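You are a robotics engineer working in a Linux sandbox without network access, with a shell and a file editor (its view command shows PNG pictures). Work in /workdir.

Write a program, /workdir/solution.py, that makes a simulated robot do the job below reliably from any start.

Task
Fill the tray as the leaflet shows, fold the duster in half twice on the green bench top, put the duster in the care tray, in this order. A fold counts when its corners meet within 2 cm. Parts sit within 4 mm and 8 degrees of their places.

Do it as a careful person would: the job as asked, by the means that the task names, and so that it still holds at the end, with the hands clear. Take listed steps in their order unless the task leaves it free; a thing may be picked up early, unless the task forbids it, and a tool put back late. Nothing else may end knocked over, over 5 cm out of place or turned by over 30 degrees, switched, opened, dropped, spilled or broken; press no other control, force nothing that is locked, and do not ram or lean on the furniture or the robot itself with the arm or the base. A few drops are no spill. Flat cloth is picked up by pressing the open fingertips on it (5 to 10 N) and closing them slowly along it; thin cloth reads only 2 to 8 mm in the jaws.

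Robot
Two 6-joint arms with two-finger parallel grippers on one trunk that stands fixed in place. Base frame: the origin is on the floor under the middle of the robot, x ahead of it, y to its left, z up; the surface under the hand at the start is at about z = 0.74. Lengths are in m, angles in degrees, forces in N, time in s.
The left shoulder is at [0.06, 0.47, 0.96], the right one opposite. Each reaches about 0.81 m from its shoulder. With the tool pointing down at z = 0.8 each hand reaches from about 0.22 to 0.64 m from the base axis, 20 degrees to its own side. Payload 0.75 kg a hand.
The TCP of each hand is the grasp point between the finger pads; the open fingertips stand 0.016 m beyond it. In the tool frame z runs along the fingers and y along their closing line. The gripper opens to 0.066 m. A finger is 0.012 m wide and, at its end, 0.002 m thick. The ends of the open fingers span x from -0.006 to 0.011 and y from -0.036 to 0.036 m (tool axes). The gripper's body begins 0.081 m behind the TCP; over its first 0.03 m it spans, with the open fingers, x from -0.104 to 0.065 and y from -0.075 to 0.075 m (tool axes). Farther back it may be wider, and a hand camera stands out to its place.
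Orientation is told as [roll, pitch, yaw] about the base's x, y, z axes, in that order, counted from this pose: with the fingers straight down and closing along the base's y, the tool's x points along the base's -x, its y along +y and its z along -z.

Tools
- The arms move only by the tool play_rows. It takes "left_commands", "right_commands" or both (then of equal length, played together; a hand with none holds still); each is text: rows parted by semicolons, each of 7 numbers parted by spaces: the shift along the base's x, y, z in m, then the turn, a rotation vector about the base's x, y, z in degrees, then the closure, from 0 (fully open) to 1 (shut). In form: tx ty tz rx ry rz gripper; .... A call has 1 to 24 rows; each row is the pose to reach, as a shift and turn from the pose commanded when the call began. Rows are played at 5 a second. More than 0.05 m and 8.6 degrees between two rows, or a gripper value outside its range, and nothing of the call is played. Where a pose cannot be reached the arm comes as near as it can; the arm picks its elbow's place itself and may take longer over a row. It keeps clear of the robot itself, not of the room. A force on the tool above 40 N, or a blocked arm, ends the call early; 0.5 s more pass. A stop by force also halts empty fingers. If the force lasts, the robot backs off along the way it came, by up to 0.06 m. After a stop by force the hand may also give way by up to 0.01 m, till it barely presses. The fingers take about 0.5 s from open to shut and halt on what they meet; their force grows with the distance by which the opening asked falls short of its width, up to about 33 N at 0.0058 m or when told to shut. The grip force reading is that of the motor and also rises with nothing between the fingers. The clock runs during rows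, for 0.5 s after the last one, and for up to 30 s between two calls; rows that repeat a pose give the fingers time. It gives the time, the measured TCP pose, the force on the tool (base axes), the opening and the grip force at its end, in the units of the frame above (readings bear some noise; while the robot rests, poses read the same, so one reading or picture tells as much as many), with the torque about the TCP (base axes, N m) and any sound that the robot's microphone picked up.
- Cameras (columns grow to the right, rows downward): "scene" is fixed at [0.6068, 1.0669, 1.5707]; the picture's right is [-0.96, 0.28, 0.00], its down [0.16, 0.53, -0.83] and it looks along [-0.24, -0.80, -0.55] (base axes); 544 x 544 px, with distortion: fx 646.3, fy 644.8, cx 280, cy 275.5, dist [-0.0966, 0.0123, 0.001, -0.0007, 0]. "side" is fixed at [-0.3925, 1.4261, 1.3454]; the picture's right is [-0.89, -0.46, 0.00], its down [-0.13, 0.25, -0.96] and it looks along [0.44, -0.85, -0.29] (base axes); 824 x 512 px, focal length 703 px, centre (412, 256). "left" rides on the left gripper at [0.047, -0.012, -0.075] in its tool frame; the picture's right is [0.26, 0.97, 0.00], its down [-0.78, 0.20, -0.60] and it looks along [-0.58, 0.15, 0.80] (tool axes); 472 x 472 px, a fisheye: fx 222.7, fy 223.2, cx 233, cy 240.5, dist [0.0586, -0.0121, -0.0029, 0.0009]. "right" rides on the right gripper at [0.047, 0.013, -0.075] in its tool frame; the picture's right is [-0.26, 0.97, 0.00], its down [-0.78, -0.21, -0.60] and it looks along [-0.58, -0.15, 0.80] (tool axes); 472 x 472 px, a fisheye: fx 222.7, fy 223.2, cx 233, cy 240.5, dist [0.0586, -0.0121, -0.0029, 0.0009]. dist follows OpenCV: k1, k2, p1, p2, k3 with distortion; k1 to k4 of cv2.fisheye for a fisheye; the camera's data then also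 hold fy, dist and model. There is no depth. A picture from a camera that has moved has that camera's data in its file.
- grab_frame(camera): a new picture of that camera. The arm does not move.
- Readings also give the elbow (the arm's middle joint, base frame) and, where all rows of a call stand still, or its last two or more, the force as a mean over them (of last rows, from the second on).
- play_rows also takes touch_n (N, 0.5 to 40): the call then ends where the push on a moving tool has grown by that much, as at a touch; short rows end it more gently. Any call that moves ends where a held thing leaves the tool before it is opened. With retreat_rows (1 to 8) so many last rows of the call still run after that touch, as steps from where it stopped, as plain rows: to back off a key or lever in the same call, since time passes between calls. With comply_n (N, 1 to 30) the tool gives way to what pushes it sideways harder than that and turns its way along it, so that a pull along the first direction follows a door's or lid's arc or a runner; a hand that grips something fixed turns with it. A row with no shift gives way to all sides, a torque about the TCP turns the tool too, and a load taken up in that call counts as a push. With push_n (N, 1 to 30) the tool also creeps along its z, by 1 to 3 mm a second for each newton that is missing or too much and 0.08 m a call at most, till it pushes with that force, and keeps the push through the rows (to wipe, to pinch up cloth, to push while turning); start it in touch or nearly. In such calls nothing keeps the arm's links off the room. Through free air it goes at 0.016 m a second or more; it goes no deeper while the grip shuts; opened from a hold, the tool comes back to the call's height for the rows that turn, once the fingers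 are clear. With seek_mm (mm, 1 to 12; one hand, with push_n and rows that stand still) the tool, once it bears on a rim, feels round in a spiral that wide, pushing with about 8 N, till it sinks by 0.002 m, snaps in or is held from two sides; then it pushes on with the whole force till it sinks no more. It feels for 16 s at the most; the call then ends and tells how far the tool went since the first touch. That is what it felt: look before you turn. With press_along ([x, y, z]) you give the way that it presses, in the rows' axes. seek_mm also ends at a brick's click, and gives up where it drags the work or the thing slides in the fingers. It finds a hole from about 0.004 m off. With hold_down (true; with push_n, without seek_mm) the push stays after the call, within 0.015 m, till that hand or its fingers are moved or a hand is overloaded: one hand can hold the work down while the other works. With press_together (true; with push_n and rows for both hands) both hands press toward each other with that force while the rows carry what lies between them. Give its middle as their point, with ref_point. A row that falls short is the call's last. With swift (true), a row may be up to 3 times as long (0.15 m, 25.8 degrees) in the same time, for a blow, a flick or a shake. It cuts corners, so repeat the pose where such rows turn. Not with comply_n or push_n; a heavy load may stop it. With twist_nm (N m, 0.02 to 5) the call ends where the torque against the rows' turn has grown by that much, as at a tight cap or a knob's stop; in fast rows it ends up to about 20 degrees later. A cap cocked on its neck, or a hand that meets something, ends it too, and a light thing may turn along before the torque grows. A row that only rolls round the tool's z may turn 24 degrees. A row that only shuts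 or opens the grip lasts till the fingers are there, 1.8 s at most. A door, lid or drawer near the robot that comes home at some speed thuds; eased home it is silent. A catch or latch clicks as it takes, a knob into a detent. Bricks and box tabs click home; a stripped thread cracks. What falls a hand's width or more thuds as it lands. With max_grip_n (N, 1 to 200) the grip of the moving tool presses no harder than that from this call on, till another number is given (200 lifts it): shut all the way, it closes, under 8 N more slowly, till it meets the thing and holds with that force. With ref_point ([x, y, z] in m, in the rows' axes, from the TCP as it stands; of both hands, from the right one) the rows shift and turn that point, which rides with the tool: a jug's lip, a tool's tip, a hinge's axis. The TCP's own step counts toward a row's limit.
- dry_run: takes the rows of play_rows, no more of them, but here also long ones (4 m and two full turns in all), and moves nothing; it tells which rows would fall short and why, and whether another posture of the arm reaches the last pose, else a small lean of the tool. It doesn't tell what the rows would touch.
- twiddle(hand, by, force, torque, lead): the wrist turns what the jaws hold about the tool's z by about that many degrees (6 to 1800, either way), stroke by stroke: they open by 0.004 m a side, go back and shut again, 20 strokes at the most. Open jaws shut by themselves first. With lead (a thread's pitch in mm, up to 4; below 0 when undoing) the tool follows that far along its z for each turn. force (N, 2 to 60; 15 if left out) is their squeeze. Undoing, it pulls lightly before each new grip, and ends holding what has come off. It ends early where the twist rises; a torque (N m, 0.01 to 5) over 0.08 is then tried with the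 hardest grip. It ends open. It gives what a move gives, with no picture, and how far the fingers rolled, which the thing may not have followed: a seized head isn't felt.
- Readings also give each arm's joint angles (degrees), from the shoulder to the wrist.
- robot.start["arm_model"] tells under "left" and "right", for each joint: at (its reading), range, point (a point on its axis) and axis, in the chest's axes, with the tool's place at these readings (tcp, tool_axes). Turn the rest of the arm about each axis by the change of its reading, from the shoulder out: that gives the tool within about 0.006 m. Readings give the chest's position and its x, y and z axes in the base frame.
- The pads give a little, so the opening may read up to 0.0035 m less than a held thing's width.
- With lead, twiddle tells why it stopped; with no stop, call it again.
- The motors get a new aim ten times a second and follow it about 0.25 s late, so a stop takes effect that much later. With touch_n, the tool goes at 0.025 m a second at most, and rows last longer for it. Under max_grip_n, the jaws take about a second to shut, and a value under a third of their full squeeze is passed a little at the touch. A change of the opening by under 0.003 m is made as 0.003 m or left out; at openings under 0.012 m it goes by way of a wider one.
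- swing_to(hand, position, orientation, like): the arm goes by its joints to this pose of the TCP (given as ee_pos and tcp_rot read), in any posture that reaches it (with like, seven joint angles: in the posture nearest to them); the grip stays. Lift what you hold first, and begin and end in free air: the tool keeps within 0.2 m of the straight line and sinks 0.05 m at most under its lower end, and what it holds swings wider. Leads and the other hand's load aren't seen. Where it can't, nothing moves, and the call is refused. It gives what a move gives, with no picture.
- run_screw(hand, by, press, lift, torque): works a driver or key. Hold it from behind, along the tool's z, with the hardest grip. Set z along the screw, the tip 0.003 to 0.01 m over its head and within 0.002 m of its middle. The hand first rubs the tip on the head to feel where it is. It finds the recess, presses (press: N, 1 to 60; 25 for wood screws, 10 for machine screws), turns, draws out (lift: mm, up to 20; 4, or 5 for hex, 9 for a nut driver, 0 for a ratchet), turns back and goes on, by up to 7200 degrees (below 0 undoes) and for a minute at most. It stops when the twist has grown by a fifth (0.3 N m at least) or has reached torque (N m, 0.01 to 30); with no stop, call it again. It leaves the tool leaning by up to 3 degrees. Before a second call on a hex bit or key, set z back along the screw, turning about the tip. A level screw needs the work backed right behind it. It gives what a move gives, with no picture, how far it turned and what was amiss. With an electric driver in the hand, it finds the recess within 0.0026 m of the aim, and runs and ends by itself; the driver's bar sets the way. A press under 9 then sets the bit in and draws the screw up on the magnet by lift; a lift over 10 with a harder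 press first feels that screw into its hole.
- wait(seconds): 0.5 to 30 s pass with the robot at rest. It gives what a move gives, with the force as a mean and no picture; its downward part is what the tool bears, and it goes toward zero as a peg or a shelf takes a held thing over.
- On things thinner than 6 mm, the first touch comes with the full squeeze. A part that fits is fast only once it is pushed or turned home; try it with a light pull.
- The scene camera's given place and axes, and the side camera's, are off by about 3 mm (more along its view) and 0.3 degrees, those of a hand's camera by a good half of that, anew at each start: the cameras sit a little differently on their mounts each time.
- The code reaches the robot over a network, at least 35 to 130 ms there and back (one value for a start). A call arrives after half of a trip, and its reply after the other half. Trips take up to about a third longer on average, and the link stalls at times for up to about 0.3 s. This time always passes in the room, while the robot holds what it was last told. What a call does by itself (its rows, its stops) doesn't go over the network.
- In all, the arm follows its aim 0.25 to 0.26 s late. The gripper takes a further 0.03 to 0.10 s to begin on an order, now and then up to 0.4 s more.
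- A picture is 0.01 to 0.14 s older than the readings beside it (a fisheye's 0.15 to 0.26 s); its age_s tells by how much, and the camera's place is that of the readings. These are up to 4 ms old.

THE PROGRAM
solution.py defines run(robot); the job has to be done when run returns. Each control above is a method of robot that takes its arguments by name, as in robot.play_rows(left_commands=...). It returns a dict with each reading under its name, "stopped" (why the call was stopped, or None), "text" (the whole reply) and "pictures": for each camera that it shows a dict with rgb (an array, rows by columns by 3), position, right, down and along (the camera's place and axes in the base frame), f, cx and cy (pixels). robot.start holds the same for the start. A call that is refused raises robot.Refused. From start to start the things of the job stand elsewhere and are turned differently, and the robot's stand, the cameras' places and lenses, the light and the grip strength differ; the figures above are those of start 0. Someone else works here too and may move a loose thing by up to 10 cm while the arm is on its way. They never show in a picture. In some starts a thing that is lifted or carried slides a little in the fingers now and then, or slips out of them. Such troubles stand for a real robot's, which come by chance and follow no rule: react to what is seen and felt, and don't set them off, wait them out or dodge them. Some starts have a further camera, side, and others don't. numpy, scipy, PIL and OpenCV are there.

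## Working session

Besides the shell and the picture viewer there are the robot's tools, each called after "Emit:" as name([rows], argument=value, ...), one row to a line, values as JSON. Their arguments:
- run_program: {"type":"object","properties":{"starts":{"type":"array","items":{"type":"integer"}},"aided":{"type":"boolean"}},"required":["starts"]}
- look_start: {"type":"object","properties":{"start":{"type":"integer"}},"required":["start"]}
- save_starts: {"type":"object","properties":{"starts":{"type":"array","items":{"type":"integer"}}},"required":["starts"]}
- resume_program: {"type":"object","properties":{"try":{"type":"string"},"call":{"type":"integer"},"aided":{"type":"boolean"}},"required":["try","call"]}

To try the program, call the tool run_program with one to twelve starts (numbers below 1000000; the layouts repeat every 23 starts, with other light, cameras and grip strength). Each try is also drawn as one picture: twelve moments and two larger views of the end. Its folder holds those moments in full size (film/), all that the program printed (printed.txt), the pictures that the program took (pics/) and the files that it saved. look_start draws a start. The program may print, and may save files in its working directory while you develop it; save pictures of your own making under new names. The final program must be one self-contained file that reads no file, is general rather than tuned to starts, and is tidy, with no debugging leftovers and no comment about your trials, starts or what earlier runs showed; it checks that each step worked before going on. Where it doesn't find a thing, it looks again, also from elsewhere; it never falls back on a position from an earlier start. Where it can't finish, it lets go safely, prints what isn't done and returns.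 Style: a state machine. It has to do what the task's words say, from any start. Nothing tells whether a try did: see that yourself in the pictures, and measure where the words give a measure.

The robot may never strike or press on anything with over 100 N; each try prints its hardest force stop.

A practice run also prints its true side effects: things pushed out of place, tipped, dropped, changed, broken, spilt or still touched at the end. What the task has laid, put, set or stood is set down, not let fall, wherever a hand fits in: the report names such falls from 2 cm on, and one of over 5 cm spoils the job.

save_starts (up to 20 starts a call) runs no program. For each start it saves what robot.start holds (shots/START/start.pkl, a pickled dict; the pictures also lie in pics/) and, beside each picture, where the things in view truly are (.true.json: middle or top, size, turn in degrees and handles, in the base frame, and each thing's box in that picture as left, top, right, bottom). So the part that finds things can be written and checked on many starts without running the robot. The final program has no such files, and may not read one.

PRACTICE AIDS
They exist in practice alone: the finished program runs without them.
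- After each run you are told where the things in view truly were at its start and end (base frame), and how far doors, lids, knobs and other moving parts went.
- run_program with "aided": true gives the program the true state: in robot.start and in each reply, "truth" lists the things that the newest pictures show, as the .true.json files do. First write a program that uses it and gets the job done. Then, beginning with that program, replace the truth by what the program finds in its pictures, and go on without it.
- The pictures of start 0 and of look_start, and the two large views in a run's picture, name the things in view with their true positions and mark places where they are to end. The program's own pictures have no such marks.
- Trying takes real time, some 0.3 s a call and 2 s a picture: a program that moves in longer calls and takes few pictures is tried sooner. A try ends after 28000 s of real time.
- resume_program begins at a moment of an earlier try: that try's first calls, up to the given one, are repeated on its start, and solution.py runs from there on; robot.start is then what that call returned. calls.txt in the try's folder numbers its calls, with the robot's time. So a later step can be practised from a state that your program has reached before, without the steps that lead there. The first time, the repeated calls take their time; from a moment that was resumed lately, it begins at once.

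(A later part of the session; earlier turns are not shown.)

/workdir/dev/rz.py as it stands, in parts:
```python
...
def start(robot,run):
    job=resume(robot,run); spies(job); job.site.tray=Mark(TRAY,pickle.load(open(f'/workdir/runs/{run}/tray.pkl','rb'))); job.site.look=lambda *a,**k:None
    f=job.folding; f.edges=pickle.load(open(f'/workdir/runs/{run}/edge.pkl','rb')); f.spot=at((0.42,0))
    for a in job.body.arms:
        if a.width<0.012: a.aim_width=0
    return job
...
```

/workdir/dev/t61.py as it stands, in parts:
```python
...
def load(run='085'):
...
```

View /workdir/dev/a.png

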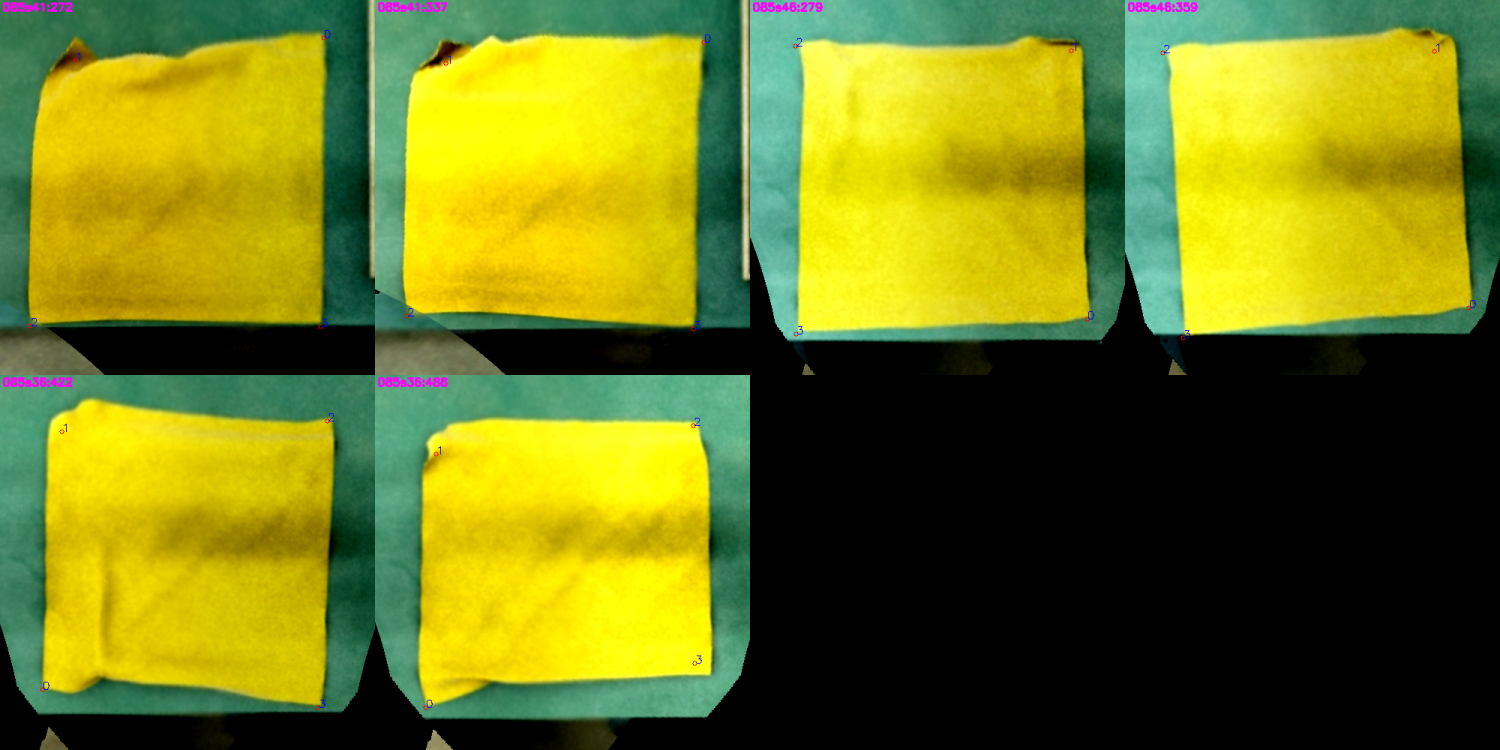

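```bash
cd /workdir; tail -4 runs/086_start36/calls.txt | cut -c1-400; tail -5 runs/086_start36/printed.txt | cut -c1-400; grep -n swing_to src/*.py; cat src/s4_parts.py
```

```text
154 270.4 s play_rows
155 273.4 s play_rows
156 274.9 s play_rows
157 275.8 s play_rows
             for arm, side in self.both()}, rest=2)
             ^^^^^^^^^^^^^^^^^^^^^^^^^^^^^^^^^^^^^^
  File "/workdir/dev/sol.py", line 847, in go
    raise Setback(stop)
sol.Setback: left hand out of reach, approached as far as the arm can: row 1 (row 1: joint 6 at its end (1 is at the shoulder); short by 0.023 m and 1.0 degrees)


# ---------------------------------------------------------------- the states

class State(Enum):
    SURVEY = auto()
    CHOOSE = auto()
    SEARCH = auto()
    RETRIEVE = auto()
    PICK = auto()
    RELAY = auto()
    INSERT = auto()
    CHECK = auto()
    INSPECT = auto()
    REGROUP = auto()
    SPREAD = auto()
    DRAG = auto()
    HANG = auto()
    SMOOTH = auto()
    SLIDE = auto()
    FOLD = auto()
    PEEL = auto()
    REVIEW = auto()
    STOW = auto()
    CONFIRM = auto()
    UNPACK = auto()
    RECOVER = auto()
    DONE = auto()


class Filling:
    """Puts the parts into their pockets. Only the right hand reaches the tray, so the left one hands parts on by the bench."""

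    # Where each hand looks from: x, y, height, yaw and lean.
    VIEWS = {"left": [(0.33, 0.42, 0.21, -15, 0), (0.52, 0.44, 0.21, 25, 10), (0.50, 0.24, 0.23, -45, 10),
                      (0.32, 0.25, 0.18, 15, -5), (0.33, 0.08, 0.21, -60, 0), (0.44, 0.03, 0.23, -20, 20)],
             "right": [(0.42, 0.0, 0.23, 25, 15), (0.33, -0.14, 0.19, 55, 0), (0.45, -0.27, 0.25, 0, 0), (0.38, -0.5, 0.25, -25, 0)]}

    def __init__(self, body, site):
        self.body, self.site = body, site
        self.arm, self.mark, self.grasp = body.left, None, None
        self.fallen = None        # the frame of a part that is to be retrieved
        self.direct = False       # whether the planned grasp suits the pocket
        self.searches = self.tries = 0

    @property
    def part(self):
        return TRAY.POCKETS[self.site.steps[0]][0]

    @property
    def missing(self):
        """Whether fewer parts of the next kind are known to stand on the bench than the leaflet asks for."""
        return sum(mark.shape is self.part for mark in self.site.parts) < self.site.wanted.count(self.part)

    def tour(self, arm, shift=(0, 0), turned=0):
        self.body.park(self.body.other(arm))
        for x, y, height, yaw, lean in self.VIEWS[arm.side]:
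            self.body.move({arm: [raised(arm.pose, 0.145), (tool(at(np.add((x, y), shift), height), yaw + turned, lean), FULL_OPEN)]}, rest=1)
            yield

    def survey(self):
        """Finds the things, and with them how the hands truly stand."""
        body, site = self.body, self.site
        for arm in body.arms:
            for _ in self.tour(arm):
                if not arm.camera_shift.any():
                    shift = body.picture(arm).camera_shift()
                    arm.camera_shift = arm.camera_shift if shift is None else shift
                site.look(arm, hunt=arm is body.right and not site.tray and arm.pos[1] < -0.2)
        if not site.tray:
            raise Setback("the tray was not found")
        for x, height, yaw in ((0.08, 0.15, 30), (-0.03, 0.2, -20)):
            body.travel(body.right, tool(apply(site.tray.frame, [x, 0, height]), yaw, 5))
            site.look(body.right, hunt=True)
        return State.CHOOSE

    def opening(self, part):
        return min(FULL_OPEN, 2 * part.radius + 0.026)

    @staticmethod
    def room(hand, opening, obstacles):
        """How far the open gripper keeps from the obstacles, up to an ample distance."""
        near = obstacles[np.linalg.norm(obstacles[:, :2] - hand[:2, 3], axis=1) < 0.2]
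        points = apply(hand, Fingers(opening).bulk())[:, None]
        aside = np.linalg.norm(points[..., :2] - near[:, :2], axis=2) - near[:, 2]
        return np.maximum(aside, points[..., 2] - BENCH_Z - near[:, 3]).min(initial=0.025)

    def grasps(self, arm, pos, leans, obstacles):
        """The grasps of the part that stands at pos, as far as in reach, best first: the room round the fingers, and the pose."""
        rated = []
        for rank, lean in enumerate(leans):
            for side in range(-75, 76, 15):
                yaw = arm.azimuth(pos) + side
                hand = tool(pos + UP * self.part.grip + 0.003 * along(yaw), yaw, lean)
                if arm.reaches(hand) and arm.reaches(shifted(hand, UP * 0.1)):
                    room = self.room(hand, self.opening(self.part), obstacles)
                    rated.append((room - 0.00006 * abs(side) - 0.003 * rank, room, hand))
        return [r[1:] for r in sorted(rated, key=lambda r: -r[0])]

    def pocket_lean(self):
        """The least lean with which the right hand reaches the pocket."""
        seat = self.site.tray.frame @ TRAY.seat(self.site.steps[0])
        hand = lambda lean: seat @ tool(UP * (self.part.grip + 0.05), 0, lean)
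        return next((lean for lean in range(0, 35, 5) if self.body.right.reaches(hand(lean))), 35)

    def choose(self):
        """Picks the next part of the leaflet, a hand and a grasp."""
        body, site = self.body, self.site
        if not site.steps:
            return State.CONFIRM if site.stowed else State.INSPECT
        if self.missing:
            return State.SEARCH
        self.mark = mark = max((m for m in site.parts if m.shape is self.part), key=lambda m: (min(m.quality, 0.5), -m.pos[1]))
        leans = (15, 25, 35, 45, 0, 55)
        options = [(min(room, 0.012) + bonus, arm, hand, bonus > 0)
                   for arm, choice, bonus in ((body.right, [self.pocket_lean()], 0.005), (body.left, leans, 0), (body.right, leans, -0.002))
                   for room, hand in self.grasps(arm, mark.pos, choice, site.obstacles(mark))]
        for _, self.arm, self.grasp, self.direct in sorted(options, key=lambda o: -o[0])[:25]:
            body.park(body.other(self.arm))
            if body.can_reach(self.arm, self.grasp):
                return State.PICK
        raise Setback(f"the {self.part.name} is out of reach")

    def views(self, sign):
        """Pictures of the bench and the tray, first by the hand that worked last."""
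        body, site = self.body, self.site
        yield site.look(self.arm)[0]
        for arm in (self.arm, body.other(self.arm)):
            if arm is body.right:
                body.park(body.left)
                yield site.view_tray(0.04, 20 * sign)
                yield site.view_tray(-0.06, -20 * sign)
            for _ in self.tour(arm, (0.02 * sign, 0.04 * sign), 20 * sign):
                yield site.look(arm)[0]

    def search(self):
        """Looks for a missing part, each time from other places; it may have fallen over or into the tray."""
        self.searches += 1
        seat = self.site.tray.frame @ TRAY.seat(self.site.steps[0])
        for picture in self.views((-1) ** self.searches):
            if not self.missing:
                return State.CHOOSE
            self.fallen = self.site.find_fallen(picture, self.part)
            if self.fallen is not None:
                seated = dist(self.fallen[:2, 3], seat[:2, 3]) < 0.006 and tilt(self.fallen) < 45
                return State.CHECK if seated and self.searches % 2 else State.RETRIEVE
        raise Setback(f"the {self.part.name} was not found")

    def fallen_grasps(self, frame):
        """The grasps of a fallen part, best first: hand, pose, the width between the jaws, and whether it can be stood up from there.

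        To stand it up, the fingers slant toward its foot; otherwise it is first taken to a better place."""
        part, obstacles, options = self.part, self.site.obstacles(seated=True), []
        top, breadth = heading(frame[:3, 2]), 2 * part.radius
        holds = [(top + spin, lean, breadth, part.grip - 0.008) for spin in (0, 180) for lean in (0, 15, 30)]
        holds += [(top + spin, lean, part.height, part.height / 2) for spin in (90, -90) for lean in (0, 15) if part.height < FULL_OPEN - 0.01]
        holds += [(top, -35, breadth, part.grip - 0.006)] * bool(self.site.from_tray(frame[None, :2, 3])[0] > 0)
        for arm in self.body.arms:
            if tilt(frame) < 45:
                options += [(room, arm, hand, breadth, True) for room, hand in self.grasps(arm, frame[:3, 3], (15, 25, 35, 45), obstacles)[:3]]
                continue
            for yaw, lean, width, height in holds:
                hand = tool(apply(frame, UP * height) + 0.003 * along(yaw), yaw, lean)
                hand = hand @ pose(-UP * max(0.0, TIP + (0.002 - part.radius) / np.cos(np.radians(lean))))
                if abs(wrap(yaw - arm.azimuth(hand[:3, 3]))) < (150 if lean < 0 else 100) and arm.reaches(hand) and arm.reaches(shifted(hand, UP * 0.08)):
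                    room = self.room(hand, min(FULL_OPEN, width + 0.022), obstacles)
                    merit = 0.02 * (lean < 0 and room > 0.006) - 0.004 * (width != breadth) - 0.00005 * abs(lean)
                    options.append((min(room, 0.012) + merit, arm, hand, width, lean < 0))
        return [option[1:] for option in sorted(options, key=lambda option: -option[0])]

    def retrieve(self):
        """Picks up a fallen part."""
        body, site, part = self.body, self.site, self.part
        for _ in range(4):
            planned = self.fallen
            for self.arm, grasp, width, stands in self.fallen_grasps(planned):
                body.park(body.other(self.arm))
                above = tool(grasp[:3, 3] + UP * 0.15, self.arm.azimuth(grasp[:3, 3]), 10)
                body.travel(self.arm, above)
                if body.can_reach(self.arm, grasp):
                    break
            else:
                raise Setback(f"the {part.name} is out of reach")
            body.travel(self.arm, raised(grasp, 0.1), level=0.1)
            self.fallen = site.find_fallen(site.look(self.arm)[0], part)
            if self.fallen is None:
                return State.CHOOSE
            miss = offset(planned, self.fallen)
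            if dist(miss[:3], 0) < 0.012 and dist(miss[3:], 0) < 15:
                grasp = self.fallen @ inverse(planned) @ grasp
                body.go({self.arm: [(shifted(grasp, UP * 0.06), min(FULL_OPEN, width + 0.022))]}, step=0.02)
                self.seize(grasp, self.fallen, width, 0.02 + part.radius + (part.height - part.grip) * (tilt(planned) < 45))
                site.load.lying, self.direct = not stands, False
                self.carry([shifted(site.load.pose, UP * 0.05)], step=0.015)
                return State.RELAY
        raise Setback(f"the {part.name} does not keep still")

    def still_there(self, planned):
        """Looks whether the chosen part stands where the grasp was planned."""
        seen = [m for m in self.site.look(self.arm)[1] if m.shape is self.part and dist(m.pos, planned) < 0.012]
        if seen:
            self.mark = seen[0]
        return bool(seen)

    def pick(self):
        body, site, arm, part = self.body, self.site, self.arm, self.part
        planned, back = self.mark.pos, along(heading(self.grasp[:3, 1]) + 90)
        body.travel(arm, shifted(self.grasp, UP * (part.height - part.grip + 0.08) + 0.01 * back))
        seen = self.still_there(planned)
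        if seen or self.mark in site.parts:
            above = shifted(self.grasp, self.mark.pos - planned + UP * (part.height - part.grip + TIP + 0.012))
            body.go({arm: [(above, self.opening(part))]}, step=0.02, rest=1)
            seen = self.still_there(planned)
        if not seen:
            site.parts = [m for m in site.parts if m is not self.mark]
            body.go({arm: [raised(arm.pose, 0.17)]}, rest=1)
            site.look(arm)
            return State.CHOOSE
        grasp = shifted(self.grasp, self.mark.pos - planned)
        site.parts.remove(self.mark)
        self.seize(grasp, pose(self.mark.pos), 2 * part.radius, part.height - part.grip + TIP + 0.005)
        self.carry([shifted(site.load.pose, UP * 0.035)], step=0.015)
        site.look(arm)
        return State.INSERT if self.direct else State.RELAY

    def seize(self, grasp, frame, width, clearance):
        """Comes down gently on the part in this frame, from so far above the grasp, and shuts the fingers on it."""
        body, arm, part = self.body, self.arm, self.part
        body.come_down(arm, shifted(grasp, UP * clearance), within=0.002, tries=3)
        if not body.move({arm: [shifted(grasp, UP * 0.008)]}, step=0.005, touch_n=6):
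            body.move({arm: [shifted(grasp, UP * 0.001)]}, step=0.004, touch_n=6)
        if tilt(frame) > 45 and arm.pos[2] > grasp[2, 3] + 0.001:
            body.move({arm: [shifted(grasp, -UP * 0.002)]}, step=0.003, touch_n=6)
        if dist(arm.pos, grasp[:3, 3]) > 0.007:
            raise Setback(f"the fingers met something at the {part.name}")
        body.grip({arm: 0}, rest=3)
        if tilt(frame) < 45:
            frame = pose(frame[:3, 3], turn(UP * (heading(grasp[:3, 1]) - 90)))
        frame = inverse(arm.pose) @ frame
        frame[1, 3] *= width == part.height
        self.site.load = Load(arm, part, frame, width)
        if abs(arm.width - width + 0.001) > 0.005:
            raise Setback(f"the fingers missed the {part.name}")

    def carry(self, frames, **options):
        """Takes the held part through these poses."""
        load = self.site.load
        self.body.go({load.arm: [load.hand_for(frame) for frame in frames]}, rest=1, **options)
        if not load.gripped:
            raise Setback(f"the {load.part.name} slipped out of the fingers")

    def carry_over(self, frames):
        """Carries the part to these poses in turn, just clear of all that stands in the way."""
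        load, obstacles = self.site.load, self.site.obstacles()
        frames = [load.pose if tilt(load.pose) > 45 else pose(load.pose[:3, 3], turn(UP * heading(load.pose[:3, 0])))] + frames
        aside = np.min([from_line(obstacles[:, :2], a[:2, 3], b[:2, 3]) for a, b in zip(frames, frames[1:])], axis=0) - obstacles[:, 2]
        reach = load.part.radius + 0.025 + 0.6 * np.maximum(obstacles[:, 3] - 0.03, 0)
        level = obstacles[aside < reach, 3].max(initial=0.005) + 0.03
        self.carry([raised(frame, level) for frame in frames], step=0.03)

    def resting(self, spot):
        """The held part's pose on the bench at a spot. One that cannot be stood up yet lies across the arm's way."""
        load = self.site.load
        outward = load.arm.azimuth(spot)
        if not load.lying:
            return pose(spot, turn(UP * outward))
        frames = [pose(spot + UP * load.part.radius, turn(UP * (outward + side)) @ LYING) @ pose(-UP * load.part.height / 2) for side in (90, -90)]
        return max(frames, key=lambda frame: frame[:3, 2] @ load.pose[:3, 2] - 3 * load.hand_for(frame)[:3, 0] @ along(outward))

    def free_spot(self):
        """A pose for the held part on the bare bench, where its hand can leave it and it can be taken on."""
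        site, load, right = self.site, self.site.load, self.body.right
        x, y = site.CELLS.T
        spots, obstacles = site.CELLS[site.bare & (x > 0.275) & (x < 0.5) & (y > -0.35) & (y < 0.2)], site.obstacles(seated=True)
        taken = np.vstack([obstacles[:, :3], np.c_[site.CELLS, 0 * x][~site.bare & (x < 0.6) & (np.abs(y + 0.07) < 0.36)]])
        room = (np.linalg.norm(spots[:, None] - taken[:, :2], axis=2) - taken[:, 2]).min(axis=1) - load.part.radius
        score = np.minimum(room, 0.06) - 0.05 * np.linalg.norm(spots - load.pose[:2, 3], axis=1)
        lean = self.pocket_lean()
        for spot in map(at, spots[[i for i in np.argsort(-score) if room[i] > 0.01]]):
            frame = self.resting(spot)
            hand, onward = load.hand_for(frame), tool(spot + UP * (load.part.grip + 0.1), right.azimuth(spot), lean)
            if load.arm.reaches(load.hand_for(raised(frame, 0.11))) and load.arm.stretch(hand) > 0.25:
                suits = any(option[3] for option in self.fallen_grasps(frame)[:1]) if load.lying else right.stretch(onward) < right.LONGEST - 0.012
                if suits and self.room(hand, load.opening, obstacles) > 0.003:
                    return frame
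        raise Setback("there is no free spot on the bench")

    def relay(self):
        """Puts the held part down where it can be taken on."""
        site, load = self.site, self.site.load
        for _ in range(3):
            spot = self.free_spot()
            self.carry_over([spot])
            site.look(load.arm)
            if from_line(site.obstacles()[:, :2], spot[:2, 3], spot[:2, 3]).min() > load.part.radius + 0.02:
                break
        self.set_down(spot)
        site.look(load.arm)
        return State.CHOOSE

    def set_down(self, spot):
        body, site, load = self.body, self.site, self.site.load
        self.carry([shifted(spot, UP * 0.03), shifted(spot, UP * 0.012)], step=0.015)
        for _ in range(3):
            body.move({load.arm: [load.hand_for(shifted(spot, -UP * 0.008))]}, step=0.004, touch_n=4)
            if load.pose[2, 3] < spot[2, 3] + 0.004:
                break
        self.let_go(load.opening)

    def let_go(self, width):
        body, load = self.body, self.site.load
        body.grip({load.arm: width}, rest=2)
        self.site.load = None
        rise = load.part.height - load.part.grip + TIP + 0.03
        body.shift({load.arm: [UP * h for h in np.linspace(0, rise, 7)[1:]]})
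        body.go({load.arm: [(raised(load.arm.pose, 0.145), FULL_OPEN)]}, rest=1)

    def seat(self):
        """Looks for the tray, from higher up if need be, and gives the pose of the part in its pocket."""
        site = self.site
        site.look(self.body.right)
        if site.tray_seen is not None:
            return site.tray_seen @ TRAY.seat(site.steps[0])
        for back in (0.08, 0.16):
            self.carry([raised(site.load.pose, 0.12), pose(apply(site.tray.frame, [0.11 - back, 0, 0.18]))])
            site.look(self.body.right, hunt=True)
            if site.tray_seen is not None:
                return None
        raise Setback("the tray is not in sight")

    def insert(self):
        body, site, load = self.body, self.site, self.site.load
        arm = load.arm
        hover = shifted(site.tray.frame @ TRAY.seat(site.steps[0]), UP * 0.05)
        if dist(load.pose[:2, 3], hover[:2, 3]) > 0.02:
            self.carry_over([shifted(hover, -0.09 * site.tray.frame[:3, 0])])
        self.carry([hover], step=0.02)
        for attempt in range(4):
            seat = self.seat()
            if seat is None or dist(seat[:2, 3], load.pose[:2, 3]) > 0.02:
                return State.INSERT
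            if attempt and dist(apply(inverse(seat), load.pose[:3, 3])[:2], 0) < 0.0007 + 0.0002 * attempt:
                break
            body.come_down(arm, load.hand_for(seat @ pose(UP * (TRAY.DEPTH + 0.004))))
        site.tray_touched = True
        rest = lambda: apply(inverse(seat), load.pose[:3, 3])[2]
        body.shift({arm: [-seat[:3, 2] * depth for depth in np.arange(0.004, rest() + 0.009, 0.004)]}, touch_n=5)
        self.tries += 1
        if rest() > 0.0075 and load.gripped and self.tries % 3 == 0:
            body.grip({arm: 0}, rest=3, push_n=8, seek_mm=3)
        if rest() > 0.0075 or not load.gripped:
            body.shift({arm: [UP * 0.015, UP * 0.03, UP * 0.04]})
            raise Setback(f"the {load.part.name} did not go into its pocket")
        self.tries = 0
        self.let_go(min(FULL_OPEN, 2 * load.part.radius + 0.0105))
        return State.CHECK

    def is_seated(self, picture, step):
        seat = self.site.tray_seen @ TRAY.seat(step)
        fit = picture.fit(Sunk(TRAY.POCKETS[step][0]), seat, [0.002, 0.002, 0.004, 3, 3, 0.01], (5, 3, 2), picture.clear)
        miss = inverse(seat) @ fit.frame
        return fit.good(0.5, 15) and dist(miss[:3, 3], 0) < 0.004 and tilt(miss) < 6

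    def unseated(self, steps):
        """Looks into the pockets of these steps; gives those in which no part stands."""
        site, arm, left = self.site, self.body.right, list(steps)
        self.body.park(self.body.left)
        for step in steps:
            x, y = TRAY.POCKETS[step][1]
            for back, aside, yaw in ((0.035, 0, 0), (0.06, -0.03, 25), (0.02, 0.03, -25)):
                if step in left:
                    self.body.travel(arm, site.tray.frame @ tool([x - back, y + aside, 0.135], yaw, 10), level=0.13)
                    picture, _ = site.look(arm, hunt=True)
                    left = [other for other in left if site.tray_seen is None or not self.is_seated(picture, other)]
        return left

    def check(self):
        """Looks whether the part stands in its pocket."""
        step, self.arm = self.site.steps.pop(0), self.body.right
        if self.unseated([step]):
            self.site.steps.insert(0, step)
            raise Setback(f"the {self.part.name} does not stand in its pocket")
        return State.CHOOSE

    def inspect(self):
        """Looks whether all parts still stand in their pockets."""
        site, self.arm = self.site, self.body.right
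        site.steps = self.unseated(site.filled)
        if site.steps:
            raise Setback(f"the {self.part.name} no longer stands in its pocket")
        return State.DONE if site.stowed else State.SPREAD

    def regroup(self):
        """After a setback: goes on with a part that is still held, or clears the hands and looks again."""
        body, site, load = self.body, self.site, self.site.load
        if load and load.gripped and abs(load.arm.width - load.width) < 0.006:
            body.move({load.arm: [load.hand_for(raised(load.pose, 0.055))]}, step=0.02)
            return State.INSERT if self.direct else State.RELAY
        site.load = None
        if load and load.gripped:
            body.grip({load.arm: FULL_OPEN}, rest=2)
        for arm in body.arms:
            body.move({arm: [raised(arm.pose, 0.17), (raised(arm.pose, 0.17), FULL_OPEN)]}, step=0.025, rest=1)
        site.look(self.arm)
        return State.CHOOSE if site.tray else State.SURVEY

    def leave(self):
        """Puts down a part that is still held."""
        load = self.site.load
        if load and load.gripped:
            spot = self.free_spot()
            self.carry_over([spot])
            self.set_down(spot)
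```

```bash
cd /workdir; cat dev/e37.py; cat dev/e36.py; cat dev/ed.py; cat dev/t58.py; python - <<E
import pickle
s=pickle.load(open('/workdir/shots/0/start.pkl','rb')); print(s['arm_model']['left']['range'], s['arm_model']['left']['at'])
E
```

```text
"""pinch trials on the strip"""
from cy import *
import json
N=int(os.path.basename(os.getcwd()).split('start')[1])
def run(robot):
    job=prepare(robot); spies(job); job.handlers[State.SURVEY](); clear(job); f=job.folding; b=job.body; f.find_front(); save(job); END[0]=950
    rnd=np.random.default_rng(N); H=f.hands; arms=b.arms; L,R=arms; out=open('trials.json','w')
    def stroke(opening,push,speed):
        for _ in range(3):
            count=min(22,int(max(abs(opening-a.width) for a in arms)/speed)+1)
            rows={a:[(a.reading,a.width+s*(opening-a.width)) for s in np.r_[np.arange(1,count+1)/count,1]] for a in arms}
            if not b.play(rows,push_n=push,press_along=DOWN): break
    def trial(T):
        leans=list(T['leans']); sides={a:f.outline.side(90*s) for a,s in f.both()}
        b.go({a:[(over((p+q)/2+UP*0.13,heading(q-p)+90,l-5),FULL_OPEN)] for (a,(p,q)),l in zip(sides.items(),(22,36))},rest=2)
        pics={a:b.picture(a) for a in arms}; T['pre']=corners().tolist(); T['i_pre']=ev.REC.n
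        both=Outline(list(pics.values()))
        if both.found and both.misfit(SIDE,SIDE/2)<0.03 and not len(both.unseen): f.outline=both; sides={a:both.side(90*s) for a,s in f.both()}
        frames=[Outline([pics[a]]).measure(*sides[a]) for a in arms]
        if any(x is None for x in frames): raise Setback('lost')
        frames[1]=frames[0]@pose([0,apply(inverse(frames[0]),frames[1][:3,3])[1],0],turn(UP*180))
        for _ in range(20):
            hands={a:over(apply(fr,[0,i,0]),heading(fr[:3,1]),l) for a,fr,i,l in zip(arms,frames,T['insets'],leans)}
            if not clash(*hands.values()): break
            leans[leans[0]>=44]+=2; leans[1]+=1
        T['used']=leans; T['frames']=[x.tolist() for x in frames]
        H.press(hands,T['open'],T['push']); T['tips0']=[fingertips(a).tolist() for a in arms]
        if T['first']:
            stroke(T['open']-0.012,T['push'],T['speed']); H.lift(arms,0.025); b.grip({a:T['open'] for a in arms})
            b.shift({a:[UP*(hands[a][2,3]-a.pos[2])*s for s in (0.5,0.8,1)] for a in arms}); H.level(arms,T['push'])
        stroke(0,T['push'],T['speed']); T['w1']=[a.width for a in arms]; T['tips1']=[fingertips(a).tolist() for a in arms]; T['force']=[a.force.tolist() for a in arms]
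        b.picture(R); T['shut']=corners().tolist(); T['i_shut']=ev.REC.n
        H.lift(arms,0.03); b.grip({a:0 for a in arms},rest=0); T['w2']=[a.width for a in arms]; T['tips2']=[fingertips(a).tolist() for a in arms]
        b.picture(R); T['lifted']=corners().tolist(); T['i_lifted']=ev.REC.n
        out.write(json.dumps(T)+'\n'); out.flush()
        b.shift({a:[UP*(hands[a][2,3]-a.pos[2])*s for s in (0.5,0.8,1)] for a in arms}); H.bear(arms,10,4); stroke(FULL_OPEN,10,0.008); H.lift(arms,0.05)
    count=0; state=State.SPREAD
    while ev.REC.clock<END[0] and count<22:
        state=go(job,state,60,[State.FOLD])
        if state is not State.FOLD: break
        if not f.folds:
            state=go(job,state,1); continue
        k=0
        while ev.REC.clock<END[0] and count<22:
            T=dict(k=k,insets=[float(rnd.choice([0.008,0.014,0.022,0.029])),float(rnd.choice([0.006,0.011,0.016,0.022,0.029]))],push=int(rnd.choice([7,12,18])),speed=float(rnd.choice([0.008,0.003])),
                   open=float(rnd.choice([0.066]*4+[0.061])),first=bool(rnd.random()<0.2),leans=[(22,36),(22,36),(40,20),(46,10)][rnd.integers(4)])
            log('TRIAL',T)
            try: trial(T)
            except (Setback,AttributeError) as e:
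                log('trial setback',e); b.grip({a:FULL_OPEN for a in arms}); b.move({a:[raised(a.pose,0.13)] for a in arms}); state=State.REVIEW; break
            count+=1; k+=1; state=State.REVIEW; f.reviews=1
            c=corners(); d=sorted(dist(c[i],c[j]) for i in range(4) for j in range(i))
            if k%6==0 or d[1]>0.03: break
    if state is State.REVIEW:
        END[0]=0; state=go(job,state,6,[State.STOW,State.PEEL,State.SPREAD])
        if f.folds==2:
            log('FORCED' if state is not State.STOW else 'ACCEPT'); state=go(job,State.STOW,4,[State.INSPECT,State.SPREAD,State.REVIEW])
    log('OVER',count)
"""the whole job with a log; on odd starts parts are dropped on purpose"""
from cy import *
N=int(os.path.basename(os.getcwd()).split('start')[1])
def drops(job,plan):
    c0=Filling.carry; count={}
    def carry(s,frames,**o):
        load=s.site.load; step=s.site.steps[0]; near=s.site.from_tray(frames[-1][None,:2,3])[0]<0
        for d in plan:
            if d[0]==step and (d[1]=='tray')==near and dist(frames[-1][:2,3],load.pose[:2,3])>0.04:
                plan.remove(d); log('DROP',d)
                a=load.arm; end=load.hand_for(frames[-1]); start=load.hand_for(frames[0]) if len(frames)>1 else a.pose
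                mid=nudged(start,offset(start,end)*d[2]); w=load.width+0.012
                s.body.move({a:[start,mid,(nudged(mid,offset(start,end)*0.02),w),(end,w),(end,0)]},step=0.03,rest=3)
                break
        return c0(s,frames,**o)
    Filling.carry=carry
def run(robot):
    job=prepare(robot); spies(job)
    spy(Site,'find_fallen',lambda s,r,p,part:r is not None and '%s heading %.0f tilt %.0f'%(apply(r,UP*part.height/2)*1e3,heading(r[:3,2]),tilt(r)))
    spy(Filling,'seize',lambda s,r,g,f,w,c:'%s yaw %.0f lean %.0f width %.1f'%(s.arm.side,heading(g[:3,1])-90,180-tilt(g),s.arm.width*1e3))
    spy(Filling,'free_spot',lambda s,r:'%s tilt %.0f'%(r[:3,3]*1e3,tilt(r)))
    spy(Filling,'inspect',lambda s,r:save(job))
    plans={1:[(3,'bench',0.5)],3:[(3,'tray',0.9),(4,'bench',0.3)],5:[(1,'bench',0.5)],7:[(1,'tray',0.8),(4,'tray',0.7)],9:[(0,'tray',0.8),(2,'tray',0.9),(4,'bench',0.6)],11:[(3,'bench',0.2),(4,'tray',0.95)]}
    drops(job,plans.get(N%12,[]))
    Job.PATIENCE=float(open('/workdir/dev/patience').read()); job.run(); log('END',job.site.filled,time.process_time())
"""rep(file, old, new): exact, unique replacement in src"""
def rep(f,old,new):
    p=('/workdir/src/'+f+'.py') if not f.endswith('.py') else f; s=open(p).read()
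    assert s.count(old)==1,(f,s.count(old),old[:60])
    open(p,'w').write(s.replace(old,new))
def between(f,a,b,new):
    p=('/workdir/src/'+f+'.py') if not f.endswith('.py') else f; s=open(p).read()
    assert s.count(a)==1,(f,s.count(a),a[:60]); i=s.index(a); j=s.index(b,i+1) if b else len(s)
    open(p,'w').write(s[:i]+new+s[j:])
"""find_fallen on recorded pictures"""
from data import *
import sys,time
np.set_printoptions(precision=0,suppress=True,linewidth=200)
for run,first,last,step in (('084_start29',90,200,1),('084_start35',241,262,4),('084_start31',112,175,1),('084_start25',180,190,3),('011_start0',290,322,4)):
    site=None; name={1:'oil bottle'}.get(step,'filler stick'); part=NAME[name]; out=[]; T=None
    try: th=pickle.load(open(f'/workdir/runs/{run}/cal.pkl','rb'))
    except: th=None
    for p in pictures(run,shift=True):
        if th: p.arm.errors=th[p.arm.side][0]; p.place(p.arm.pose)
        T=true_tray(p) if true_tray(p) is not None else T
        if p.i<first or p.i>last or T is None: continue
        b=type('B',(),{})(); b.arms=(p.arm,p.arm); site=Site(b); site.steps=list(range(step,5)); site.tray=Mark(TRAY,T)
        t=[t for t in p.truth if t['name']==name and t['tilt']>45]
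        t0=time.time(); f=site.find_fallen(p,part)
        if t and site.in_view(p,np.array([t[0]['centre'][:2]]))[0] or f is not None: out.append('%d:%s'%(p.i,'-' if f is None else '%s h%.0f t%.0f %.1fs'%((apply(f,UP*part.height/2)-(t[0]['centre'] if t else 0))*1e3,heading(f[:3,2]),tilt(f),time.time()-t0)))
    print(run,' | '.join(out))
[[-175.0, 175.0], [-104.0, 70.0], [0.0, 0.0], [2.0, 178.0], [-175.0, 175.0], [-105.0, 126.0], [-175.0, 175.0]] [49.81, 4.29, 0.0, 80.49, 0.08, 96.14, 49.66]
```

```bash
cd /workdir; cat src/s3_site.py; sed -n 150,205p src/s2_body.py
```

```text
# ---------------------------------------------------------------- the bench

LYING = turn([0, 90, 0])          # lays a part on its side, with its top toward x


class Load:
    """A part in a hand: its frame is in the tool's, with y along the closing line."""

    def __init__(self, arm, part, frame, width):
        self.arm, self.part, self.frame, self.width = arm, part, frame, width
        self.opening = min(FULL_OPEN, width + 0.026)
        self.lying = False        # whether it is held so that it cannot be stood up

    @property
    def pose(self):
        return self.arm.pose @ self.frame

    @property
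    def gripped(self):
        return self.arm.width > self.part.radius

    def hand_for(self, frame):
        return frame @ inverse(self.frame)


class Site:
    """What the hand cameras have shown of the bench."""

    CELLS = np.stack(np.meshgrid(np.arange(0.2, 0.8, 0.01), np.arange(-0.8, 0.66, 0.01)), axis=-1).reshape(-1, 2)
    CLOTH_HEIGHT = 0.065

    def __init__(self, body):
        self.body, self.atlas = body, Atlas(body.arms)
        self.bare = np.zeros(len(self.CELLS), bool)
        self.yellow = np.zeros(len(self.CELLS), bool)
        self.parts = []           # the marks of the parts that are still on the bench
        self.tray = None
        self.tray_touched = False
        self.tray_seen = None     # the tray's frame in the last picture
        self.steps = list(range(len(TRAY.POCKETS)))   # the leaflet's steps that are still to do
        self.load = None
        self.stowed = False       # whether the duster has been taken to the tray

    @property
    def wanted(self):
        """The parts that should be on the bench."""
        return [TRAY.POCKETS[step][0] for step in self.steps[bool(self.load):]]

    @property
    def filled(self):
        return [step for step in range(len(TRAY.POCKETS)) if step not in self.steps]

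    def view_tray(self, x=0.0, yaw=0.0):
        """Has the right hand look down on the tray, from higher up if it is no longer where it was; gives the picture."""
        for y, height in ((0, 0.19), (0.06, 0.27), (-0.06, 0.27)):
            self.body.travel(self.body.right, self.tray.frame @ tool([x, y, height], yaw, 20))
            picture, _ = self.look(self.body.right, hunt=True)
            if self.tray_seen is not None:
                return picture
        raise Setback("the tray is not in sight")

    def look(self, arm, hunt=False):
        """Takes a picture and notes what it shows; gives it and the marks of the parts in it."""
        picture = self.body.picture(arm)
        if self.load and self.load.arm is arm:
            self.see_load(picture)
        tray = self.see_tray(picture, hunt)
        fits = self.see_parts(picture)
        known = self.parts + ([self.tray] if self.tray and not self.tray_touched else [])
        everything = fits + ([tray] if tray else [])
        marks = dict(zip(everything, self.atlas.add(picture, everything, known)))
        self.tray_seen = tray and tray.frame
        if tray:
            self.tray, self.tray_touched = marks[tray], False
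        seen = [marks[fit] for fit in fits]
        self.parts = seen + [m for m in self.parts if m not in seen and not self.is_gone(m, picture, seen)]
        self.see_ground(picture)
        return picture, seen

    def see_load(self, picture):
        load = self.load
        guess = picture.hand @ load.frame
        fit = picture.fit(load.part, guess, [0.002, 0.0005, 0.002, 0.6, 2, 0.01], (5, 3, 2))
        if not fit.good(0.7):
            slid = [nudged(guess, np.r_[-drop * UP, 0, 0, 0]) @ pose(UP * load.part.grip, turn([0, lean, 0])) @ pose(-UP * load.part.grip)
                    for drop in (0, 0.006, 0.012) for lean in (-16, -8, 0, 8, 16)]
            others = [picture.fit(load.part, frame, [0.004, 0.0005, 0.004, 0.6, 6, 0.01], (10, 7, 5, 3, 2)) for frame in slid]
            fit = max([fit] + others, key=lambda f: f.share)
        if fit.good():
            load.frame = inverse(picture.hand) @ fit.frame
        picture.hide(apply(picture.hand @ load.frame, load.part.hull()))

    def see_tray(self, picture, hunt):
        fit = None
        if self.tray and dist(self.tray.pos[:2], picture.pos[:2]) < 0.3:
            shown = picture.open.copy()
            for step in self.filled:
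                picture.hide(apply(self.tray.frame @ TRAY.seat(step), TRAY.POCKETS[step][0].hull()))
            fit = picture.fit_tray(self.tray.frame)
            picture.open = shown
        return fit or (picture.find_tray() if hunt else None)

    @staticmethod
    def in_view(picture, points):
        near = np.linalg.norm(points - picture.pos[:2], axis=1) < min(0.3, 1.5 * (picture.pos[2] - BENCH_Z))
        return near & (points[:, 0] > 0.2) & (points[:, 0] < 0.7)

    def see_parts(self, picture):
        def where(points):
            return self.in_view(picture, points) & (self.from_tray(points) > 0.005)

        wanted = self.wanted
        slack = [0.004, 0.004, 0.004, 3, 3, 0.01]
        found = [fit for part in PARTS if part in wanted for fit in picture.search(part, [pose(at((0, 0)))], where, slack)
                 if fit.good(0.65 if part is CORK else 0.6)]
        again = [picture.fit_part(m.shape, m.frame, slack) for m in self.parts if where(m.pos[None, :2])[0]]
        found = [fit for fit in found + [f for f in again if f.good(0.65) and f.rate > 0.35] if tilt(fit.frame) < 12]
        fits = []
        for fit in sorted(found, key=lambda f: -f.rate * f.share):
            apart = all(dist(fit.pos, f.pos) > 0.8 * (fit.shape.radius + f.shape.radius) for f in fits)
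            if apart and sum(f.shape is fit.shape for f in fits) < wanted.count(fit.shape):
                fits.append(fit)
        return fits

    def floor(self, points):
        """How high above the bench a thing rests at these points (x, y)."""
        x = (points - self.tray.pos[:2]) @ self.tray.frame[:2, 0]
        return np.where(self.from_tray(points) > 0, 0, np.where(x > TRAY.INSERT_FROM, TRAY.INSERT_TOP, TRAY.FLOOR))

    def find_fallen(self, picture, part):
        """The frame of such a part that lies on its side or stands astray in the tray; None if none shows."""
        fits = []
        for floor, ground in ((0, "bench"), (TRAY.FLOOR, "lit wood"), (TRAY.INSERT_TOP, "black")):
            def where(points):
                return self.in_view(picture, points) & (self.floor(points) == floor)

            leans = (0, 18, -18) if floor and part is BOTTLE else (0,)
            lying = [pose(at((0, 0), floor + part.radius + abs(lean) / 2000), turn(UP * yaw) @ turn([0, 90 - lean, 0])) @ pose(-UP * part.height / 2)
                     for yaw in range(0, 360, 20) for lean in leans]
            slack, reverse = [0.003, 0.005, 0.005, 8, 5, 0.01], pose(2 * UP * part.key_height, turn([180, 0, 0]))
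            for fit in picture.search(part.lit(), lying, where, slack, ground):
                fits += [fit, picture.fit_part(fit.shape, fit.frame @ reverse, slack, ground)]
            if floor:
                standing = [pose(at((0, 0), height)) for height in {floor, TRAY.FLOOR}]
                fits += picture.search(part, standing, where, [0.004, 0.004, 0.004, 8, 8, 0.01], ground)
        others = [apply(self.tray.frame @ TRAY.seat(step), UP * TRAY.POCKETS[step][0].height / 2) for step in self.filled]
        others += [apply(mark.frame, UP * mark.shape.height / 2) for mark in self.parts]
        fits = [fit for fit in fits if fit.good() and fit.rate > 0.3 and all(dist(apply(fit.frame, UP * part.height / 2), other) > 0.02 for other in others)]
        if not fits:
            return None
        frame = max(fits, key=lambda fit: fit.rate * fit.share ** 4).frame
        if tilt(frame) < 45:
            return pose(frame[:3, 3])
        middle, lean = apply(frame, UP * part.height / 2), 90 - tilt(frame)
        lean *= part is BOTTLE and abs(lean) > 9 and self.floor(middle[None, :2])[0] > 0
        height = self.floor(middle[None, :2])[0] * (not lean) + part.radius + (TRAY.FLOOR + part.height / 2 * abs(np.sin(np.radians(lean)))) * bool(lean)
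        middle = picture.ground(picture.pixels(middle), height)
        return pose(middle, turn(UP * heading(frame[:3, 2])) @ turn([0, 90 - lean, 0])) @ pose(-UP * part.height / 2)

    def is_gone(self, mark, picture, seen):
        if any(dist(mark.pos, m.pos) < mark.shape.radius + m.shape.radius + 0.005 for m in seen):
            return True
        axis = apply(mark.frame, UP * np.linspace(0.2, 0.9, 4)[:, None] * mark.shape.height)
        green = sample(picture.like(COLOUR["bench"]), picture.pixels(axis)) > 0.6
        return dist(mark.pos[:2], picture.pos[:2]) < 0.2 and picture.sees(axis).all() and green.all()

    def see_ground(self, picture):
        for mark in self.parts:
            picture.hide(apply(mark.frame, mark.shape.hull()))
        points = np.c_[self.CELLS, np.full(len(self.CELLS), BENCH_Z)]
        slant = np.linalg.norm(self.CELLS - picture.pos[:2], axis=1) / (picture.pos[2] - BENCH_Z)
        shown, pixels = picture.sees(points), picture.pixels(points)
        bare, yellow = (sample(picture.like(COLOUR[name]), pixels) > 0.4 for name in ("bench", "cloth"))
        steep = shown & (slant < 0.7)
        self.bare[steep], self.yellow[steep] = bare[steep], yellow[steep]
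        self.bare |= shown & bare & (slant < 1.5)
        self.yellow &= ~self.bare & (self.from_tray(self.CELLS) > 0.01)

    def from_tray(self, points):
        """How far these points (x, y) lie outside the tray."""
        if not self.tray:
            return np.ones(len(points))
        local = (points - self.tray.pos[:2]) @ self.tray.frame[:2, :2]
        return (np.abs(local) - TRAY.HALF).max(axis=1)

    def obstacles(self, but=None, seated=False):
        """Rows of x, y, radius and height; the parts in the tray count only if asked for."""
        parts = [[*m.pos[:2], m.shape.radius, m.shape.height] for m in self.parts if m is not but]
        for part, place, _, _ in [TRAY.POCKETS[step] for step in self.filled if seated]:
            parts.append([*apply(self.tray.frame, [*place, 0])[:2], part.radius, part.height + TRAY.FLOOR])
        cloth = [[*cell, -0.01, self.CLOTH_HEIGHT] for cell in self.CELLS[self.yellow]]
        tray = [[*cell, 0.005, TRAY.HEIGHT] for cell in self.CELLS[np.abs(self.from_tray(self.CELLS) + 0.005) < 0.006]]
        return np.array(parts + cloth + tray + [[9, 9, 0, 0]])
                weight = 1 / np.sqrt(1 + (3 * miss / reach) ** 2) / (0.12 * np.sqrt(len(miss)))
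                step = np.linalg.lstsq(np.vstack([slope * weight[:, None], prior]),
                                       np.r_[miss * weight, prior @ offset(frame, guess)], rcond=None)[0]
                frame, miss = nudged(frame, step), miss - slope @ step
        else:
            basis, root = np.linalg.qr(slope * weight[:, None])
            found = int((np.abs(miss) < 1.0).sum())
            return Fit(shape, frame, root, basis.T @ (miss * weight), found, found / len(there))
        return Fit(shape, guess, np.zeros((6, 6)), np.zeros(6), 0, 0.0)

    def camera_shift(self):
        """How far the camera sits off its stated place, as the open fingers show it; None if they don't."""
        fit = self.fit(Fingers(self.width), self.hand, [0.003] * 3 + [0.01] * 3, (10, 6, 3, 2), self.whole)
        return self.arm.camera_shift - apply(inverse(self.hand), fit.pos) if fit.good(0.75) else None

    def rate(self, shape, frame, shifts, margin, ground="bench"):
        """How well the colours on both sides of its edges suit the shape at each of these shifts."""
        edges = shape.edges(apply(inverse(frame), self.pos)).moved(frame)
        edges = edges.only(slice(None, None, len(edges.points) // 60 + 1))
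        across = unit(np.cross(edges.tangents, edges.points - self.pos))
        across *= margin * np.sign((across * edges.across).sum(axis=1))[:, None]
        first, second = (self.pixels(edges.points + side * across + shifts[:, None]) for side in (-1, 1))
        before, after = sample(self.tones, first), sample(self.tones, second)
        beyond = np.maximum(likeness(after, COLOUR[ground]) * (shape is not BENCH), 0.5 - 0.5 * likeness(after, edges.before))
        suits = likeness(before, edges.before) * np.where(edges.after == ANY, beyond, likeness(after, edges.after))
        clear = (sample(self.open, first) > 0) & (sample(self.open, second) > 0)
        return (suits * clear).sum(axis=1) / (0.75 * clear.sum(axis=1) + 0.25 * len(across))

    def fit_part(self, part, guess, slack, ground="bench"):
        fit = self.fit(part, guess, slack)
        fit.rate = self.rate(part, fit.frame, np.zeros((1, 3)), max(0.0015, 2 * dist(fit.pos, self.pos) / self.focal[0]), ground)[0]
        return fit

    def search(self, part, stances, where, slack, ground="bench"):
        """All parts of a kind that the picture shows, best first.

        stances: the poses to try, at x = y = 0; where: tells for points on the bench whether to look there."""
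        rows, columns = np.nonzero(((self.like(part.key_colour) > 0.4) & (self.open > 0))[::2, ::2])
        candidates = []
        for stance in stances:
            key = apply(stance, UP * part.key_height)
            seeds = self.ground(np.c_[columns, rows] * 2, key[2] - BENCH_Z)[:, :2] - key[:2]
            seeds = seeds[where(seeds)]
            tiles = np.floor(seeds / 0.05)
            for tile in np.unique(tiles, axis=0):
                some = seeds[(tiles == tile).all(axis=1)]
                low, high = some.min(axis=0) - 0.008, some.max(axis=0) + 0.008
                frame = shifted(stance, np.r_[(low + high) / 2, 0])
                margin = max(0.002, 2 * dist(frame[:3, 3], self.pos) / self.focal[0])
                grid = np.stack(np.meshgrid(*(np.arange(-h, h, margin) for h in (high - low) / 2), [0.0]), axis=-1).reshape(-1, 3)
                rates = self.rate(part, frame, grid, margin, ground)
                candidates.append((rates.max(), shifted(frame, grid[rates.argmax()])))
        fits = []
        for rate, frame in sorted(candidates, key=lambda c: -c[0])[:8]:
            middle = apply(frame, UP * part.height / 2)
            if rate > 0.7 * part.least and all(dist(middle, apply(f.frame, UP * part.height / 2)) > 1.8 * part.radius for f in fits):
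```

```bash
cd /workdir; grep -n "least\|def lit" -A1 src/s1b_shapes.py | head -50; python - <<E
import json,glob,collections
c=collections.Counter()
for f in glob.glob('runs/085_*/trials.json'):
    for l in open(f):
        T=json.loads(l)
        if T['leans']==[22,36]: c[(tuple(T['insets']),tuple(T['used']))]+=1
for k in sorted(c): print(k,c[k])
E
cat dev/t62.py | head -40
```

```text
73:    def __init__(self, name, profile, key, grip, least=0.45):
74-        self.name = name
--
79:        self.least = least        # the lowest rating that counts as a find
80-        self.grip = grip          # the TCP's height over the foot when the part is held
--
82:    def lit(self):
83-        """The part as it looks when it lies on its side, facing the light."""
((0.008, 0.006), (22, 36)) 1
((0.008, 0.011), (22, 36)) 3
((0.008, 0.022), (22, 36)) 2
((0.008, 0.029), (22, 36)) 1
((0.008, 0.029), (24, 37)) 1
((0.008, 0.029), (32, 41)) 1
((0.014, 0.011), (22, 36)) 1
((0.014, 0.016), (22, 36)) 1
((0.014, 0.022), (22, 36)) 1
((0.014, 0.022), (24, 37)) 2
((0.014, 0.029), (22, 36)) 1
((0.022, 0.006), (22, 36)) 3
((0.022, 0.011), (22, 36)) 2
((0.022, 0.022), (22, 36)) 1
((0.022, 0.022), (26, 38)) 3
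((0.022, 0.029), (26, 38)) 1
((0.022, 0.029), (28, 39)) 1
((0.029, 0.006), (26, 38)) 2
((0.029, 0.011), (22, 36)) 1
((0.029, 0.016), (22, 36)) 1
((0.029, 0.016), (24, 37)) 1
((0.029, 0.016), (28, 39)) 1
((0.029, 0.022), (26, 38)) 1
((0.029, 0.022), (32, 41)) 1
((0.029, 0.029), (32, 41)) 1
from t61 import *
R=load()
for T in R:
    x0,x1,x2=T['x0'],T['x1'],T['x2']
    T['sn']=(x1[0]-x1[1])-(x0[0]-x0[1]); T['sf']=(x1[3]-x1[2])-(x0[3]-x0[2]); T['slip']=max(T['sn'],T['sf']); T['tot']=T['sn']+T['sf']
    T['gt']=(x0[2]-x0[0])-(x1[2]-x1[0]); T['gb']=(x0[3]-x0[1])-(x1[3]-x1[1]); T['drift']=T['t'][1]-T['t'][0]; T['asym']=(x1[0]+x1[2])/2-(x0[0]+x0[2])/2
    T['wL']=T['w1'][0]>0.0045; T['wR']=T['w1'][1]>0.0045; T['iL'],T['iR']=T['insets']; T['lean']=T['leans'][1]; T['clean']=bool(abs(x0[0]-x0[1])<5 and abs(x0[2]-x0[3])<5)
    T['fz']=round(T['force'][1][2]/5)*5
for key in('push','speed','open','first','iR','iL','lean','clean','fz'):
    for v in sorted(set(T[key] for T in R)):
        S=[T for T in R if T[key]==v and (key=='first' or not T['first'])]
        if S: print(key,v,len(S),' '.join('%s %.1f'%(k,np.mean([T[k] for T in S])) for k in('sn','sf','gt','gb','drift','asym')),'slip>4 %.2f'%np.mean([T['slip']>4.5 for T in S]),'wL %.2f wR %.2f'%tuple(np.mean([T[k] for T in S]) for k in('wL','wR')))
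S=[T for T in R if not T['first']]
print(np.corrcoef([[T[k] for T in S] for k in('sn','sf','gt','drift','asym','wR')])*100)
```

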